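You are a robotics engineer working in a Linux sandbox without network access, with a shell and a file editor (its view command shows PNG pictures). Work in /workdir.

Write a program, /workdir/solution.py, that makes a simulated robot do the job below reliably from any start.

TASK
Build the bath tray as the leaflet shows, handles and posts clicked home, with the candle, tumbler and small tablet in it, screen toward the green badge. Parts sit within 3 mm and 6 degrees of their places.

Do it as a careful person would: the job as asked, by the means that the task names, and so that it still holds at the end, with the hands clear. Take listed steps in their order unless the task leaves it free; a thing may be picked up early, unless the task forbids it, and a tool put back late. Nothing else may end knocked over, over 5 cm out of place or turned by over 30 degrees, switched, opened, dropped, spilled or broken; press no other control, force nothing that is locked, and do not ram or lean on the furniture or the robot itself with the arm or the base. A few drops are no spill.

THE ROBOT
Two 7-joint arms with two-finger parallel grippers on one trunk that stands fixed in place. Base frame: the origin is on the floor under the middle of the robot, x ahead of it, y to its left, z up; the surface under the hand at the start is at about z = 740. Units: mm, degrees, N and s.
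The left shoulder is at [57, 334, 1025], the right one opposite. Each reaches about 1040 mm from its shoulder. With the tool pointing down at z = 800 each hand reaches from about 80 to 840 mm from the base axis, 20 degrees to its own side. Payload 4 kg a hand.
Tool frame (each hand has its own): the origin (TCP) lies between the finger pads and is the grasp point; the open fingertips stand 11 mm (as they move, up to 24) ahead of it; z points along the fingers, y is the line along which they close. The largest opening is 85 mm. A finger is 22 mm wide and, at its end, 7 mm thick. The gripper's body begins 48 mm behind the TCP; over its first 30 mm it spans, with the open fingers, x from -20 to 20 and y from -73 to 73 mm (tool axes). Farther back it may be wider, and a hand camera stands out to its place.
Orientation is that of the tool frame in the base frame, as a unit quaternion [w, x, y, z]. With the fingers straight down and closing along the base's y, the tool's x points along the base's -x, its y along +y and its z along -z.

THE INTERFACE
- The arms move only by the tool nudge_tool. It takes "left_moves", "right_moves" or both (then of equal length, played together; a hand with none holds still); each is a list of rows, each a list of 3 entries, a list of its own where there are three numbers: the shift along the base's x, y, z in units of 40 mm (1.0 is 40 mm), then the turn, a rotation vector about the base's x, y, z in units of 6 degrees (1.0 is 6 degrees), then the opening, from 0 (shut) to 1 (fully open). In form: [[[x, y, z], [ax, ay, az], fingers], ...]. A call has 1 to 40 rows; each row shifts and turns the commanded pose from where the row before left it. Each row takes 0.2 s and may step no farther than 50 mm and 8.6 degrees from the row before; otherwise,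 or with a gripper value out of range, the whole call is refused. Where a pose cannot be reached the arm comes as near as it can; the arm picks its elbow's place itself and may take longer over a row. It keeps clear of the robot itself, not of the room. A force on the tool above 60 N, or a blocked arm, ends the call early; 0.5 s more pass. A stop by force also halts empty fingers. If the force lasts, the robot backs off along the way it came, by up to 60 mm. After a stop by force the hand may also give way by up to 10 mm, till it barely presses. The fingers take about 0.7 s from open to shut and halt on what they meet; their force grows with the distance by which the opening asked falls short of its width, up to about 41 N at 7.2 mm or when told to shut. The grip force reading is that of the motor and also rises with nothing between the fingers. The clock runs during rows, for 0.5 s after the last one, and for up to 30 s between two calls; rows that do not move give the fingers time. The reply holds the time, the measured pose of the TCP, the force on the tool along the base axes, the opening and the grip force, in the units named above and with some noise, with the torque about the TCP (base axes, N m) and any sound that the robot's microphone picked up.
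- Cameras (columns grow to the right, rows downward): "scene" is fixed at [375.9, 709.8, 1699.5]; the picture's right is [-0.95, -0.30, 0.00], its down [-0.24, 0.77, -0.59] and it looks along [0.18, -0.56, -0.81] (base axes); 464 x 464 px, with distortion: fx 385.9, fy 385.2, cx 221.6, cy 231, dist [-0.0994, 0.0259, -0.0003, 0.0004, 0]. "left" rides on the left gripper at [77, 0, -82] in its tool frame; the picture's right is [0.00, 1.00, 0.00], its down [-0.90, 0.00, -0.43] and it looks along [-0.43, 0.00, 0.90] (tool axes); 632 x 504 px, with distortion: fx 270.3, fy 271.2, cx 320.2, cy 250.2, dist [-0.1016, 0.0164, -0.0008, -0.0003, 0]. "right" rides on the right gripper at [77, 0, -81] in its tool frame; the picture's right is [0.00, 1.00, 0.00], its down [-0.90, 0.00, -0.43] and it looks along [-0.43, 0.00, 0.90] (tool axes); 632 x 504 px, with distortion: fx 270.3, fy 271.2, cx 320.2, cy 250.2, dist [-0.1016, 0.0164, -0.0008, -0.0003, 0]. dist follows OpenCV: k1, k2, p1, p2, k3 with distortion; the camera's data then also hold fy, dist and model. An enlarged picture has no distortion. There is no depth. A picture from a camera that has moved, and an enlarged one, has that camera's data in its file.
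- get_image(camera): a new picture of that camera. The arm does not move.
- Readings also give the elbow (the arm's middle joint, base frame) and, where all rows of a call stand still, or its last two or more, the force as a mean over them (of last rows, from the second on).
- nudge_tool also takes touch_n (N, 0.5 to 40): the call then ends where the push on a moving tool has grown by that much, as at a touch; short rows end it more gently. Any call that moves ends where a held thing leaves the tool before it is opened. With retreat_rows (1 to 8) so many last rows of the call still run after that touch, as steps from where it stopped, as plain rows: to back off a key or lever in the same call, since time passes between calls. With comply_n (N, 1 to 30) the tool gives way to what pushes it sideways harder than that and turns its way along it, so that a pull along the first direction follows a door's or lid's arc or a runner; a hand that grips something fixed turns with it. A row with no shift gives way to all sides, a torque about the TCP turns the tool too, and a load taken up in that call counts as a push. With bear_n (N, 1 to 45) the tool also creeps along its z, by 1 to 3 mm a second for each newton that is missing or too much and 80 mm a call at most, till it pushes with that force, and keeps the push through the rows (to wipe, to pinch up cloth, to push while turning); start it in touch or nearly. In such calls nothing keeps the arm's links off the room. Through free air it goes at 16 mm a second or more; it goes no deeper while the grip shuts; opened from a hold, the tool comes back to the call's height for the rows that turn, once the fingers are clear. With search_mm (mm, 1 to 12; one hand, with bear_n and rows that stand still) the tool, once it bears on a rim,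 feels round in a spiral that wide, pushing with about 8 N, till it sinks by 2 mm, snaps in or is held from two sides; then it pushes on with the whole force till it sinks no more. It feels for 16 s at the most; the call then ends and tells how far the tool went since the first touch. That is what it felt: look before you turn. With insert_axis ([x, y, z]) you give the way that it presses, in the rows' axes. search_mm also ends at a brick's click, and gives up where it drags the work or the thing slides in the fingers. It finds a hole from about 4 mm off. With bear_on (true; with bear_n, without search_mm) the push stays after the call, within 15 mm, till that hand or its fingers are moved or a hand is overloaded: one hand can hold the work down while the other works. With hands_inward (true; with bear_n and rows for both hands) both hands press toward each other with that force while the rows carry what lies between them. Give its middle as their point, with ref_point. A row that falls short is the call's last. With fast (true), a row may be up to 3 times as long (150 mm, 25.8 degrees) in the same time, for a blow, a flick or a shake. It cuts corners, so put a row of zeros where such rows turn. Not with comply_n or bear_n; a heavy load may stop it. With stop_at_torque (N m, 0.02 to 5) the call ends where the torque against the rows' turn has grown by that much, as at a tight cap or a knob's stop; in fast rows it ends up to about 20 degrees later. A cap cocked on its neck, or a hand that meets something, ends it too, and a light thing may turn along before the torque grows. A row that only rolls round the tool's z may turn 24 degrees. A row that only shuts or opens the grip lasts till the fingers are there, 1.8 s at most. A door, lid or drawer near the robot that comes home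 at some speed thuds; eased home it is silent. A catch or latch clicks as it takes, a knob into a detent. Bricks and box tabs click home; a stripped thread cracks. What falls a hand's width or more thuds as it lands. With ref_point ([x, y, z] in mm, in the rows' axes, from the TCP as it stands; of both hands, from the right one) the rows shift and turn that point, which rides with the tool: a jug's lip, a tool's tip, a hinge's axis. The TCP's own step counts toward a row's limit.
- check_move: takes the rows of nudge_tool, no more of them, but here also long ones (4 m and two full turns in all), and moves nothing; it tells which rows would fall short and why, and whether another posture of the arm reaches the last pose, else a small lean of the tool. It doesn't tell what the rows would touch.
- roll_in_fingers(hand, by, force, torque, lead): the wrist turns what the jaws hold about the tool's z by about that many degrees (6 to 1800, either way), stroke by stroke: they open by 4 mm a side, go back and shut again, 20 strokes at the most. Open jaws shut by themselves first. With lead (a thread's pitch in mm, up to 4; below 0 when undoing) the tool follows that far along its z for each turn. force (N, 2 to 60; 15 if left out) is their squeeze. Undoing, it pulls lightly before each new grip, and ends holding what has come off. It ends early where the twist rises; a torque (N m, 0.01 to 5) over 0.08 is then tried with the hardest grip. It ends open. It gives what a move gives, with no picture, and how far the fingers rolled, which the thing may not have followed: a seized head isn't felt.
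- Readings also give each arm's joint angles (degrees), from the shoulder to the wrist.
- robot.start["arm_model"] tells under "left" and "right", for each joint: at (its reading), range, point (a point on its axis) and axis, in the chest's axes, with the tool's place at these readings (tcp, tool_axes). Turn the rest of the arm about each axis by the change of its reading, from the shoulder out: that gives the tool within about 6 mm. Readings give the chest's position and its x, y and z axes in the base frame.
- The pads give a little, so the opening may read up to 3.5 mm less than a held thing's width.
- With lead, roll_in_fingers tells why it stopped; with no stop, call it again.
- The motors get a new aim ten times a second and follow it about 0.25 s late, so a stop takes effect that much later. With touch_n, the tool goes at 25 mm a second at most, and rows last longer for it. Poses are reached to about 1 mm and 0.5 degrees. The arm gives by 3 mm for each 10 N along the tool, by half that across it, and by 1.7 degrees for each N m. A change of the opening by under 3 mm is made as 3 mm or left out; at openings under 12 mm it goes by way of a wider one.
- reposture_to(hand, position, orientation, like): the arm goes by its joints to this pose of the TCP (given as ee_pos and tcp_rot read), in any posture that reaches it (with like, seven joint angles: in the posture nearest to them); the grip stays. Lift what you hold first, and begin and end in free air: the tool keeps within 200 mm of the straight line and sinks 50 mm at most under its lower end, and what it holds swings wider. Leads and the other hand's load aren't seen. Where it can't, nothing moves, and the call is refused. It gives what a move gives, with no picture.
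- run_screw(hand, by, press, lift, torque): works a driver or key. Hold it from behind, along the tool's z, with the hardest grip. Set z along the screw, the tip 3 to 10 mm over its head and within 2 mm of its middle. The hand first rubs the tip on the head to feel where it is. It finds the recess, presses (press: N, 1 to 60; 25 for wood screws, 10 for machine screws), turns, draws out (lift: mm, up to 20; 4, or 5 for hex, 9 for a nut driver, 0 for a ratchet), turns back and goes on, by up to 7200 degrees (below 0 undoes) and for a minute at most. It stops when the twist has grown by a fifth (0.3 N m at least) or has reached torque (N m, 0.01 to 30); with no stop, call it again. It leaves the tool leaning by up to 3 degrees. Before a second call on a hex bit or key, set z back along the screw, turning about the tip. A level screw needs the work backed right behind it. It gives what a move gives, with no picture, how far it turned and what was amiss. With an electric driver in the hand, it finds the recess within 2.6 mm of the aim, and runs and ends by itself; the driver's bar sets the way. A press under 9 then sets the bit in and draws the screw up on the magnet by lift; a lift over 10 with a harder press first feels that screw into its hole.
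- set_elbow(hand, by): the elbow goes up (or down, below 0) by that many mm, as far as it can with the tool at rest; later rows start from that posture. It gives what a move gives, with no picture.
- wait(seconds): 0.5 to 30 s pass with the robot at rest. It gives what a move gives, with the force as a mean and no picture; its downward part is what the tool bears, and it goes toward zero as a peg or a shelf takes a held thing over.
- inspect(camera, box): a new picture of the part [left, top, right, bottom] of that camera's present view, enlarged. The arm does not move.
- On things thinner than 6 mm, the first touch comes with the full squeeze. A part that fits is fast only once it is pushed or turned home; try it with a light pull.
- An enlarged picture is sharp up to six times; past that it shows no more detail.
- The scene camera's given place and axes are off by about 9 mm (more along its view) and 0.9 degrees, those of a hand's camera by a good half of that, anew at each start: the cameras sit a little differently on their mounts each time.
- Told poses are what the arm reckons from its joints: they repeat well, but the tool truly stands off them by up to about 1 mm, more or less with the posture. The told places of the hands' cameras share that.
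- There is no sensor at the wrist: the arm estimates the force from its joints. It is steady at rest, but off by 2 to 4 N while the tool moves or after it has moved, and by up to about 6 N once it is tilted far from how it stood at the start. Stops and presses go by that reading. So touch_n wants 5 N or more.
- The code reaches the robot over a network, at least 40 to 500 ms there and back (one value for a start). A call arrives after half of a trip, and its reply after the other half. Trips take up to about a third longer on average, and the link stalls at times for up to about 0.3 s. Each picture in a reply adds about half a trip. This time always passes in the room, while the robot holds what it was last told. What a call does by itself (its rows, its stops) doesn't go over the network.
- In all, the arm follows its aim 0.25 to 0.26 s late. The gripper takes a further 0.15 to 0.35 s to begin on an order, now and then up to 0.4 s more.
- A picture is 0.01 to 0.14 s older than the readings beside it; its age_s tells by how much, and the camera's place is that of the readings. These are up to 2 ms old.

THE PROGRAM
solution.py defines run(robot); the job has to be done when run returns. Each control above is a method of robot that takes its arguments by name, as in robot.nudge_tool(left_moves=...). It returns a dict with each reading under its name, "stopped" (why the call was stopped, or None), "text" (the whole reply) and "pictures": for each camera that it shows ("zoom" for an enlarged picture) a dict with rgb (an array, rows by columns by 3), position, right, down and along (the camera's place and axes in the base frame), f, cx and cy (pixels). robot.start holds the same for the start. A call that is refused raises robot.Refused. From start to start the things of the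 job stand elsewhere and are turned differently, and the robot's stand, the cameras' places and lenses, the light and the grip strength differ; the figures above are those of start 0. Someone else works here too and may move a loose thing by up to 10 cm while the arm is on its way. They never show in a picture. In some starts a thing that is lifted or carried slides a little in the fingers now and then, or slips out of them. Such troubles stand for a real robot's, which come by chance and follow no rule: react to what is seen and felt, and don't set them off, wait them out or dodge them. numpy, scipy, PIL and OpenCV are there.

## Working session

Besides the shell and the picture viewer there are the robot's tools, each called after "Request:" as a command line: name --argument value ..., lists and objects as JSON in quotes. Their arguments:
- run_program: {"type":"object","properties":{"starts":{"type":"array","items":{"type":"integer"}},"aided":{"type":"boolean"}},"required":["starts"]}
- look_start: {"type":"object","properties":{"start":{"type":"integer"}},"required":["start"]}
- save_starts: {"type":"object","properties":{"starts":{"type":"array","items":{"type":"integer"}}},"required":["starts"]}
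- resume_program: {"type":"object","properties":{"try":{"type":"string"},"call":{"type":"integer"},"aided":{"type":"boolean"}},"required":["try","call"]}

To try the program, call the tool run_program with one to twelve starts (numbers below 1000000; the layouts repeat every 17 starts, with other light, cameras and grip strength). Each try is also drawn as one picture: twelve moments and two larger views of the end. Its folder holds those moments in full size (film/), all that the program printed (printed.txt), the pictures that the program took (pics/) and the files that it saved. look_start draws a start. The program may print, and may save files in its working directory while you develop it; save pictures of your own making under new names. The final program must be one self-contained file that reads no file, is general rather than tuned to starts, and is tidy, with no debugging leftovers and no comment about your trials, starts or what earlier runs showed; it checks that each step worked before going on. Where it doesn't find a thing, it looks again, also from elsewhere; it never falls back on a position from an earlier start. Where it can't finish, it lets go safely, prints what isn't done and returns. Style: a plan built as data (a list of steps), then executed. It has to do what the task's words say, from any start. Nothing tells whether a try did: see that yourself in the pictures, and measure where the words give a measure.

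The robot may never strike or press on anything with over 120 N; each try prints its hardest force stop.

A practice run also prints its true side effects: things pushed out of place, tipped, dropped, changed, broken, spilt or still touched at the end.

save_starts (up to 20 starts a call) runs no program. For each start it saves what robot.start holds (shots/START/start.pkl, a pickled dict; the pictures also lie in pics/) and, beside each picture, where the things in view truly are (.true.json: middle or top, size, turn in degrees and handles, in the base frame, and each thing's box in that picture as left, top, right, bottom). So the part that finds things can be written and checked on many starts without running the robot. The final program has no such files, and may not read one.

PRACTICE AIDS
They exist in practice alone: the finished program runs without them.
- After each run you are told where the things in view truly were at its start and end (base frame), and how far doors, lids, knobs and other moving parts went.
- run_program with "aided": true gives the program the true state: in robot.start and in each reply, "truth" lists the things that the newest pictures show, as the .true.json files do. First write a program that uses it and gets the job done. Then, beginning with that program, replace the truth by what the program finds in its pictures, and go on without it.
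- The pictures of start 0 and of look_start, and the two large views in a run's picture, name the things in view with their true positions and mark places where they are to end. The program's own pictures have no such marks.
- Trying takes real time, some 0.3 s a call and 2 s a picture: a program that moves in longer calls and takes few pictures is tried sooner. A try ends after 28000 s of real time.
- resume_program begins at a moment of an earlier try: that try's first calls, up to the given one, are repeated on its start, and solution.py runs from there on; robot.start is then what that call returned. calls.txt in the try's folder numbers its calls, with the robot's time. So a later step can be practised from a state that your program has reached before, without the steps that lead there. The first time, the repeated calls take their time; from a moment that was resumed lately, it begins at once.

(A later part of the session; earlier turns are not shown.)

```bash
cd /workdir && ls src dev && wc -l src/*.py solution.py
```

```text
dev:
all11.sh
all13.sh
base.py
bench_0.pkl
bench_1.pkl
bench_10.pkl
bench_11.pkl
bench_12.pkl
bench_13.pkl
bench_14.pkl
bench_2.pkl
bench_3.pkl
bench_4.pkl
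bench_5.pkl
bench_6.pkl
bench_7.pkl
bench_8.pkl
bench_9.pkl
build.sh
cal.py
cal_3.pkl
cal_35.pkl
cal_51.pkl
cal_53.pkl
cal_55.pkl
cal_56.pkl
cal_57.pkl
cal_58.pkl
cal_60.pkl
cal_61.pkl
cal_62.pkl
cal_63.pkl
cal_64.pkl
cal_65.pkl
cal_8.pkl
data.py
e1.py
e10.py
e11.py
e12.py
e2.py
e3.py
e4.py
e5.py
e6.py
e7.py
e8.py
e9.py
ed.py
ev.sh
fits.py
good_020.py
good_024.py
kin.py
lint.py
m.png
m2.png
m51.py
mont.py
o1.txt
o2.txt
rec.py
rect.py
replay.py
s1.pkl
s2.pkl
sec.sh
sol.py
src_before_tidy
t1.py
t10.py
t11.py
t12.py
t13.py
t2.py
t20.py
t21.py
t22.py
t23.py
t24.py
t25.py
t26.py
t27.py
t28.py
t29.py
t3.py
t30.py
t31.py
t32.py
t33.py
t34.py
t35.py
t36.py
t37.py
t38.py
t39.py
t4.py
t40.py
t41.py
t42.py
t43.py
t44.py
t45.py
t46.py
t47.py
t48.py
t49.py
t5.py
t50.py
t51.py
t6.py
t7.py
t8.py
t9.py
t_bias.py
t_drop.py
t_log.py
t_measure.py
t_post.py
t_survey.py
t_tab.py
vz.py

src:
a_geom.py
b_shapes.py
c_vision.py
d_arm.py
e_bench.py
f_grips.py
g_plan.py
h_build.py
    81 src/a_geom.py
   237 src/b_shapes.py
   424 src/c_vision.py
   201 src/d_arm.py
   211 src/e_bench.py
   342 src/f_grips.py
    48 src/g_plan.py
   577 src/h_build.py
  2121 solution.py
  4242 total
```

```bash
cd /workdir && grep -n "^def \|^class \|^    def " solution.py | head -220
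```

```text
21:def pose(position=(0, 0, 0), rotation=None):
29:def turn(vector):
34:def turn_between(a, b):
39:def planar(x, y, z, yaw=0.0):
43:def shifted(t, by):
47:def inverse(t):
51:def apply(t, points):
55:def norm(v):
59:def unit(v):
63:def angle(a, b):
67:def heading(v):
71:def glide(a, b, laps=0, step=40.0, turn_step=7.5):
86:class Solid:
95:    def corners(self, grow=0.0):
102:    def edges(self, step):
120:def circle(n):
125:def ring_edges(centre, radius, facing, outward, step):
130:def box(length, width, foot, top, x=0.0, y=0.0, within=pose(), **more):
134:def rod(diameter, foot, top, x=0.0, y=0.0, **more):
138:class Bodies:
141:    def __init__(self, placed):
148:    def local(self, points, which):
151:    def distance(self, points, limit=60.0):
163:    def hide(self, points, eye, grow=0.0):
182:class Shape:
190:    def __init__(self, name, colour, solids, holes=(), fold=2, step=4.0, slices=(0.2, 0.85), mark=None, trim=()):
215:    def seen_edges(self, eye):
240:    def flips(self, t):
246:    def resting(self, rotation, level=TABLE):
252:def through_holes(spacing, top):
291:def fingertip(width):
296:def hand_solids(width):
298:    def link(side, a, b, broad, thick):
323:class Thing:
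329:    def middle(self):
333:    def points(self):
337:    def fitted(self):
341:def bodies_of(things):
345:def ramp(value, low, high):
349:def camera_pose(picture):
354:class Camera:
357:    def __init__(self, picture, tool):
369:    def matrix_of(picture):
374:class View:
377:    def __init__(self, picture, camera, width, tool):
395:    def eye(self):
398:    def project(self, points):
405:    def sample(image, pixels, way=cv2.INTER_LINEAR):
409:    def shows(self, points):
414:    def cover(self, placed, grow=0.0):
424:    def without(self, hand):
430:    def tones(self):
439:    def streaks(self, values, width):
444:    def colour(self, name):
474:class Edges:
485:    def joined(many):
489:def match_edges(view, thing, screens, reach, creases=True):
526:def searched_step(rows, edges, reach, freedom):
541:def robust_step(rows, edges, reach, stiffness, pull):
552:def nudged(t, pivot, step):
557:def motion_rows(edges, pivot):
568:class Fit:
574:    def beats(self, share):
578:def fit(views, thing, others, reaches=(12, 3, 1.5, 1.2), freedom=FLAT, pivot=None, riders=()):
606:def refit(views, thing, others, freedom, pivot=None):
619:def leaning_fit(views, thing, others):
632:def standout(views, thing, others):
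646:def darkness(views, thing, spot):
659:def calibrate(camera, views, things):
683:def propose(views, shape, rest, known, area, count, yaws=None, atop=False):
750:class Chain:
753:    def __init__(self, start, side):
766:    def in_lane(self, points, spare=0.0):
771:    def forward(self, joints):
782:    def solve(self, joints, goal, rounds=6):
794:    def allows(self, joints):
801:    def elbow(self, joints):
804:    def follow(self, joints, path):
812:    def within_reach(self, tool, spare=0.0):
818:    def aloft(self, tool, level, righted=False):
824:    def posture(self, goal):
841:class Trouble(Exception):
845:class DeadEnd(Exception):
849:class Arm:
852:    def __init__(self, robot, side):
864:    def note(self, reply):
873:    def hand(self):
876:    def listen(self, reply):
880:    def play(self, path, opening=None, rest=0, **options):
903:    def look(self, points=None):
917:    def snapshot(self, window=None):
922:    def raise_elbow(self):
929:    def reposture(self, goal):
939:def tool_down(x, y, z, camera_heading):
956:class Item:
973:def spun(thing, by):
978:def marked(views, thing):
986:class Bench:
989:    def __init__(self, frame):
995:    def riders(self, thing):
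998:    def loose(self, shape):
1001:    def without(self, *left_out):
1004:    def like(self, shape):
1008:    def move(self, thing, to):
1013:    def forget(self, thing):
1016:    def missing(self, item):
1019:    def gone(self, views):
1030:    def possible(self, views, thing):
1038:    def find(self, views, item, area):
1066:    def settled(self, thing):
1077:    def tumbled(self, views, shape, area, hunches):
1098:    def way_up(self, views, thing):
1107:    def add(self, views, thing):
1121:    def fit_tray(self, views, reaches, freedom):
1126:    def measure_tray(self, views):
1136:    def find_tray(self, views):
1147:    def anchor(self, view):
1159:class Site:
1170:    def grips(self):
1178:def along_a_strip(height, width, **more):
1208:def hand_points(width):
1221:def hand_fits(tool, width, obstacles, spare=0.0):
1227:def widest_gap(tool, width, obstacles, gaps=GAPS):
1238:def strain(chain, tools):
1256:def easiest(choices, width, things, spare=0.0):
1268:class Move:
1279:    def grasp(self):
1286:def alike(shape, place):
1291:def moves(arms, thing, goal, others, fall=0.0, leeway=np.zeros(3), shunned=()):
1314:    def checked(test, tool, *more):
1320:    def spares_it(grip, width):
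1323:    def lacks(tool, width):
1343:def best_move(*args, **more):
1347:def free_spots(bench, thing, near):
1360:def hands_clear(first, second):
1370:def best_handover(arms, bench, thing, goal, shunned=()):
1382:    def at_ease(halt, *both):
1410:def nearest_rest(thing):
1416:def best_relay(arms, bench, thing, goal, shunned=()):
1439:def best_push(arms, bench, thing):
1464:def way_to(arm, goal, things):
1475:    def room(tool, bodies=obstacles):
1501:class Step:
1511:    def final(self):
1514:    def met_by(self, actual, tray):
1524:    def __str__(self):
1554:class Builder:
1557:    def __init__(self, robot):
1564:    def other(self, arm):
1567:    def part_at(self, step):
1575:    def undone(self):
1580:    def park(self, arm):
1590:    def travel(self, arm, goal, opening=None, alone=True):
1612:    def go(self, arm, path, opening=None, **options):
1624:    def slide(self, arm, goal, step=40.0, **options):
1628:    def ease_down(self, arm, goal):
1643:    def survey(self):
1660:    def take_in(self, pictures):
1683:    def face_badge(self):
1695:    def look_from(self, eye, target, arms=None):
1709:    def look_around(self, centre, points=None):
1718:    def side_view(self, arm, thing):
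1724:    def front_view(self, thing):
1735:    def lose(self, *things):
1740:    def take_stock(self, views, area):
1748:    def examine(self, thing):
1756:    def search(self, shape, *last_seen):
1775:    def review(self):
1782:    def confirm(self, arm, thing):
1800:    def measure_load(self, arm, views):
1812:    def parts_for(self, step):
1831:    def choose(self, step, parts, shunned):
1846:    def push(self, thing):
1857:    def grip(self, move):
1875:    def pick(self, move):
1886:    def hand_over(self, first, second):
1906:    def let_go(self, arm, opening=None):
1917:    def lean_back(self, arm, lean):
1926:    def set_down(self, arm, goal):
1942:    def put_back(self, arm):
1954:    def insert(self, move, step):
1999:    def check(self, arm, thing, step):
2018:    def press(self, step):
2041:    def bring(self, step, shunned):
2065:    def recover(self):
2077:    def attempt(self, step, shunned):
2090:    def build(self):
2103:    def stand_clear(self):
2112:def run(robot):
```

```bash
cd /workdir && sed -n 950,1205p solution.py
```

```text
BEFORE_THE_ROBOT = ((240, 990), (-780, 840))
WORKTOP = ((-290, 460), (-680, 680))      # from the frame's middle
LEAST_LIKENESS = {"screen": 0.15, "black": 0.29, "white": 0.2, "brass": 0.25, "steel": 0.1}


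@dataclass
class Item:
    """An entry of the parts list, with the ways in which it may rest."""
    shape: Shape
    count: int = 1
    rests: tuple = (UPRIGHT,)
    level: float = TABLE
    freedom: tuple = FLAT
    yaws: range = None


KIT = [Item(TABLET, rests=(turn(-X * STAND_LEAN),), level=TABLE + 8, freedom=LEANING, yaws=FACING),
       Item(TUMBLER), Item(HOLDER), Item(PEG_SLAT, 2), Item(PLAIN_SLAT, 3), Item(SOCKET_SLAT, 2),
       Item(LEDGE), Item(BAR), Item(BLOCK), Item(POST, 2), Item(DISH), Item(CANDLE),
       Item(HANDLE, 2, rests=(UPRIGHT, ON_ITS_SIDE))]
LEAFLET_ITEM = Item(LEAFLET, rests=(turn(-X * 35),), level=TABLE + 3, freedom=LEANING, yaws=FACING)


def spun(thing, by):
    """A thing's pose after a turn about the vertical through its middle."""
    return nudged(thing.pose, pose(thing.middle), np.r_[0, 0, 0, Z * by])


def marked(views, thing):
    if thing.shape.mark is None or thing.pose[2, 2] < 0.7:
        return True
    spot, dark = thing.shape.mark
    depth = darkness(views, thing, np.array(spot))
    return depth is None or (depth > 0.35) == dark


class Bench:
    """What is known of the things on the table."""

    def __init__(self, frame):
        self.frame = frame
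        self.things = [frame]
        self.area = frame.middle[:2, None] + WORKTOP
        self.outline = cv2.convexHull(frame.points[:, :2].astype(np.float32))     # the table reaches at least this far

    def riders(self, thing):
        return [t for t in self.things if t.carrier is thing]

    def loose(self, shape):
        return [t for t in self.things if t.shape is shape and not t.fitted]

    def without(self, *left_out):
        return [t for t in self.things if t not in left_out]

    def like(self, shape):
        """The things that show a shape's colour."""
        return [t for t in self.things if t.shape.colour == shape.colour or t.shape in (LEAFLET, TABLET)]

    def move(self, thing, to):
        for rider in self.riders(thing):
            self.move(rider, to @ inverse(thing.pose) @ rider.pose)
        thing.pose = to

    def forget(self, thing):
        self.things = self.without(thing, *self.riders(thing))

    def missing(self, item):
        return item.count - sum(t.shape is item.shape for t in self.things)

    def gone(self, views):
        """The things that the views should show well, but do not."""
        gone = []
        for thing in self.things:
            near = [v for v in views if norm(v.eye[:3, 3] - thing.middle) < 380 and v.shows(thing.points).mean() > 0.6]
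            if near and thing.shape not in (FRAME, STAND, LEAFLET) and not (thing.shape is POST and thing.carrier):
                result = fit(near, thing, self.things, (3, 1.5), (2, 2, 1, 0.5, 0.5, 1))
                if result.count > 0.3 * len(thing.shape.edges) and result.support < 0.3:
                    gone += [thing] * int(standout(near, thing, self.like(thing.shape)) < 0.3)
        return gone

    def possible(self, views, thing):
        """Whether a thing bears the right mark, and has room and something to rest on where it is thought to be."""
        points = thing.points
        height = points[:, 2].min() - TABLE
        props = bodies_of(t for t in self.things if t.shape is not LEAFLET)
        return (marked(views, thing) and height > -max(5, thing.shape.radius / 15)
                and bodies_of(self.things).distance(points).min() > -5 and min(height, *props.distance(points)) < 15)

    def find(self, views, item, area):
        """Adds the things of an item that are still missing, as far as the views show them."""
        shape = item.shape
        missing = self.missing(item)
        if missing <= 0:
            return
        found = []
        for rest in item.rests:
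            resting = shape.resting(rest, item.level)
            for guess in propose(views, shape, resting, self.things, area, missing + 6, item.yaws):
                two_ways = item.yaws is None and (shape.fold == 1 or rest is ON_ITS_SIDE)
                for by in (0, 180)[:1 + two_ways]:
                    result = fit(views, Thing(shape, spun(Thing(shape, guess), by)), self.things,
                                 (14, 3, 1.5) if item.freedom is FLAT else (30, 14, 6, 3, 1.5), item.freedom)
                    if shape.colour == "black" and 0.25 < result.support < 0.6:      # it may have settled on the shadow
                        beside = [fit(views, Thing(shape, shifted(result.pose, off)), self.things, (4, 3, 1.5))
                                  for off in circle(8) * 9]
                        result = max([result] + beside, key=lambda other: other.support)
                    thing = Thing(shape, result.pose)
                    if self.possible(views, thing):
                        found.append((result.support * standout(views, thing, self.things), thing))
        for likeness, thing in sorted(found, key=lambda entry: -entry[0]):
            if missing and likeness > LEAST_LIKENESS.get(shape.colour, 0.4) and all(
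                    norm(thing.middle - t.middle) > 20 and bodies_of([t]).distance(thing.middle[None]) > 3
                    for t in self.things if t.shape is shape):
                self.add(views, thing)
                missing -= 1

    def settled(self, thing):
        """The pose in which a thing would come to rest on what is under it."""
        points, levels = thing.points, np.arange(TABLE, TABLE + 75, 3)
        columns = (points * (1, 1, 0))[:, None] + Z * levels[:, None]
        solid = bodies_of(self.things).distance(columns.reshape(-1, 3), 1).reshape(len(points), -1) < 0
        ground = np.where(solid, levels + 1.5, TABLE).max(1)
        arms = points - thing.middle
        lifts = np.column_stack([np.ones(len(arms)), arms[:, 1], -arms[:, 0]])
        rise, *slope = linprog(X, -lifts, points[:, 2] - ground, bounds=[(None, None), (-0.5, 0.5), (-0.5, 0.5)]).x
        return nudged(thing.pose, pose(thing.middle), np.r_[Z * rise, np.degrees(slope), 0])

    def tumbled(self, views, shape, area, hunches):
        """What may be things of a shape that lie any way up, on the table or on other things; the likeliest first."""
        found = []
        for hunch in hunches:
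            result = refit(views, hunch, self.things, LOOSELY)
            if result.support > 0.45:
                found.append((result.support + 0.05, Thing(shape, result.pose)))
        count = 10 if shape.colour == "steel" else 3      # each gap between two slats may pass for a steel rod
        for rest in (UPRIGHT, ON_ITS_SIDE, UPSIDE_DOWN):
            levels = [shape.resting(rest, TABLE + rise) for rise in (0, 20, 40)]
            guesses = [Thing(shape, t) for resting in levels
                       for t in propose(views, shape, resting, self.like(shape), area, count, atop=True)]
            for guess, by in product(guesses, (0, 180)[:1 + (shape.fold == 1 or rest is ON_ITS_SIDE)]):
                thing = Thing(shape, self.settled(Thing(shape, spun(guess, by))))
                result = fit(views, thing, self.things, (20, 10, 5, 3, 1.5), (20, 20, 8, 10, 10, 15))
                thing.pose, support = result.pose, result.support * result.count / (result.count + 30)
                if support > 0.45 and self.possible(views, thing) and standout(views, thing, self.like(shape)) > 0.1:
                    found.append((support, thing))
        found = [thing for _, thing in sorted(found, key=lambda entry: -entry[0])]
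        return [t for k, t in enumerate(found) if all(norm(t.middle - other.middle) > 25 for other in found[:k])]

    def way_up(self, views, thing):
        """A thing's pose, or that turned over or end for end if more of its edges show so."""
        def evidence(flip):
            flipped = Thing(thing.shape, flip)
            result = fit(views, flipped, self.things, (2.5, 1.5, 1.2), np.ones(6))
            return result.count * (result.support - 0.5) + 3 * flip[2, 2] + 100 * self.possible(views, flipped)

        return max(thing.shape.flips(thing.pose), key=evidence)

    def add(self, views, thing):
        self.things.append(thing)
        if thing.shape is not LEAFLET:
            self.outline = cv2.convexHull(np.vstack([self.outline[:, 0], thing.middle[:2]]).astype(np.float32))
        if thing.shape is TABLET:
            self.things = [t for t in self.things if t.shape is not STAND]
            self.things.append(Thing(STAND, planar(*thing.pose[:2, 3], TABLE, heading(thing.pose[:3, 0]))))
        if thing.shape is BLOCK:
            holes = [thing.pose @ pose((x, 0, 7)) for x in (-30, 30)]
            posts = [fit(views, Thing(POST, hole), self.things, (2.5, 1.5), (1, 1) + (0.01,) * 4) for hole in holes]
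            for post in sorted(posts, key=lambda p: -p.support)[:2 - sum(t.shape is POST for t in self.things)]:
                if post.support > 0.25:
                    self.things.append(Thing(POST, post.pose, thing))

    def fit_tray(self, views, reaches, freedom):
        deck = [t for t in self.riders(self.frame) if t.shape.colour in ("wood", "walnut")]
        result = fit(views, self.frame, self.things, reaches, freedom, riders=deck)
        return result if result.support > 0.4 and result.count > 40 else None

    def measure_tray(self, views):
        """Brings the tray's pose up to date. Returns whether the views showed it well enough."""
        self.move(self.frame, planar(*self.frame.pose[:3, 3], heading(self.frame.pose[:3, 0])))
        for reaches in ((5, 2.5, 1.2), (24, 16, 10, 5, 2.5, 1.2)):
            result = self.fit_tray(views, reaches, (10, 10, 1, 0.01, 0.01, 3))
            if result:
                self.move(self.frame, result.pose)
                return True
        return False

    def find_tray(self, views):
        """Looks for the tray all about where it was. Returns whether it is found."""
        was, found = self.frame.pose, []
        area, yaws = was[:2, 3:] + (-420, 420), heading(was[:3, 0]) + np.arange(-45, 45, 1.5)
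        for guess in [was] + propose(views, FRAME, FRAME.resting(UPRIGHT), [], area, 5, yaws):
            self.move(self.frame, guess)
            found.append(self.fit_tray(views, (16, 10, 5, 2.5, 1.2), (10, 10, 1, 0.01, 0.01, 3)))
        best = max(filter(None, found), key=lambda result: result.support, default=None)
        self.move(self.frame, best.pose if best else was)
        return best is not None

    def anchor(self, view):
        """Shifts a distant view's eye till it shows the tray where that is known to be. Returns whether it does."""
        result = self.fit_tray([view], (6, 2.5, 1.2), (3, 3, 3, 0.01, 0.01, 0.01))
        if result:
            view.tool = shifted(view.tool, (self.frame.pose - result.pose)[:3, 3])
        return result is not None


# ---------------------------------------------------------------- choosing grips and ways


@dataclass
class Site:
    """Where a shape can be gripped."""
    point: tuple
    width: float
    across: np.ndarray = None      # the line along which the fingers close; any line across z if None
    bites: tuple = (5, 3, 1, -1)   # how far the fingertips may pass the point
    cost: float = 0.0
    tips: tuple = (0,)             # by how much the grip may tip the thing about its x
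    squeeze: float = 8.0

    @cached_property
    def grips(self):
        """Tool poses in the shape's frame, at the deepest bite."""
        lines, step = (circle(24), 15) if self.across is None else ((self.across, -self.across), 7.5)
        ways = [(line, turn(line * a) @ (X if line[2] else -Z)) for line in lines for a in np.arange(0, 360, step)]
        return np.array([pose(self.point + way * (self.bites[0] - fingertip(self.width)),
                              np.column_stack([np.cross(line, way), line, way])) for line, way in ways])


def along_a_strip(height, width, **more):
    return ([Site((x, 0, height / 2), width, Y, cost=abs(x) / 25, **more) for x in (0, -20, 20, -40, 40, -60, 60)]
            + [Site((x, 0, height / 2), height, Z, (10, 7, 4), cost=2) for x in (-55, 55)])


SLAT_SITES = along_a_strip(14, 44, tips=(0, -6, 6))
SITES = {
    PLAIN_SLAT: SLAT_SITES,
    PEG_SLAT: SLAT_SITES,
    SOCKET_SLAT: SLAT_SITES + [Site((25, 0, 21), 26, cost=1.5)],
    LEDGE: along_a_strip(20, 26, tips=(0, -7, 7), bites=(8, 6, 4, 2, 0)),
    BAR: along_a_strip(14, 20, tips=(0, -7, 7)),
    HANDLE: [Site((x, 0, 27), 22, Y, (12, 8), cost=abs(x) / 15) for x in (0, -15, 15)]
            + [Site((x, 0, 16.5), 33, Z, (8, 5, 2)) for x in (-42, 42)]
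            + [Site((x, 0, 20), 22, Y, (10, 6), cost=3) for x in (-42, 42)],
    POST: [Site((0, 0, 66), 14, None, (12, 8, 4, 0))]
          + [Site((0, 0, z), 14, None, (8, 4, 0), cost=1) for z in (47, 20)],
    DISH: [Site((0, 0, 14), 48, None, (9, 6, 3))],
    HOLDER: [Site((0, 0, 15), 59, None, (9, 6, 3))],
    CANDLE: [Site((0, 0, 32), 38, None, (11, 8, 5), squeeze=5)],
    TUMBLER: [Site((0, 0, 72), 55, None, (12, 8), squeeze=5)],
    TABLET: [Site((x, 0, 122), 7, Y, (13, 9), cost=abs(x) / 20, tips=(10, 16, 22), squeeze=6) for x in (0, -25, 25)],
}
GAPS = (10, 6.5, 4, 2.5)     # between an open finger and the thing
LONGEST_FALL = 4.0           # where the fingers reach below a thing that is set down
MEETING = np.array([520, 0, TABLE + 10])     # about where one hand passes a thing to the other
STANDOFF = 100.0             # from how far the second hand then comes in straight
```

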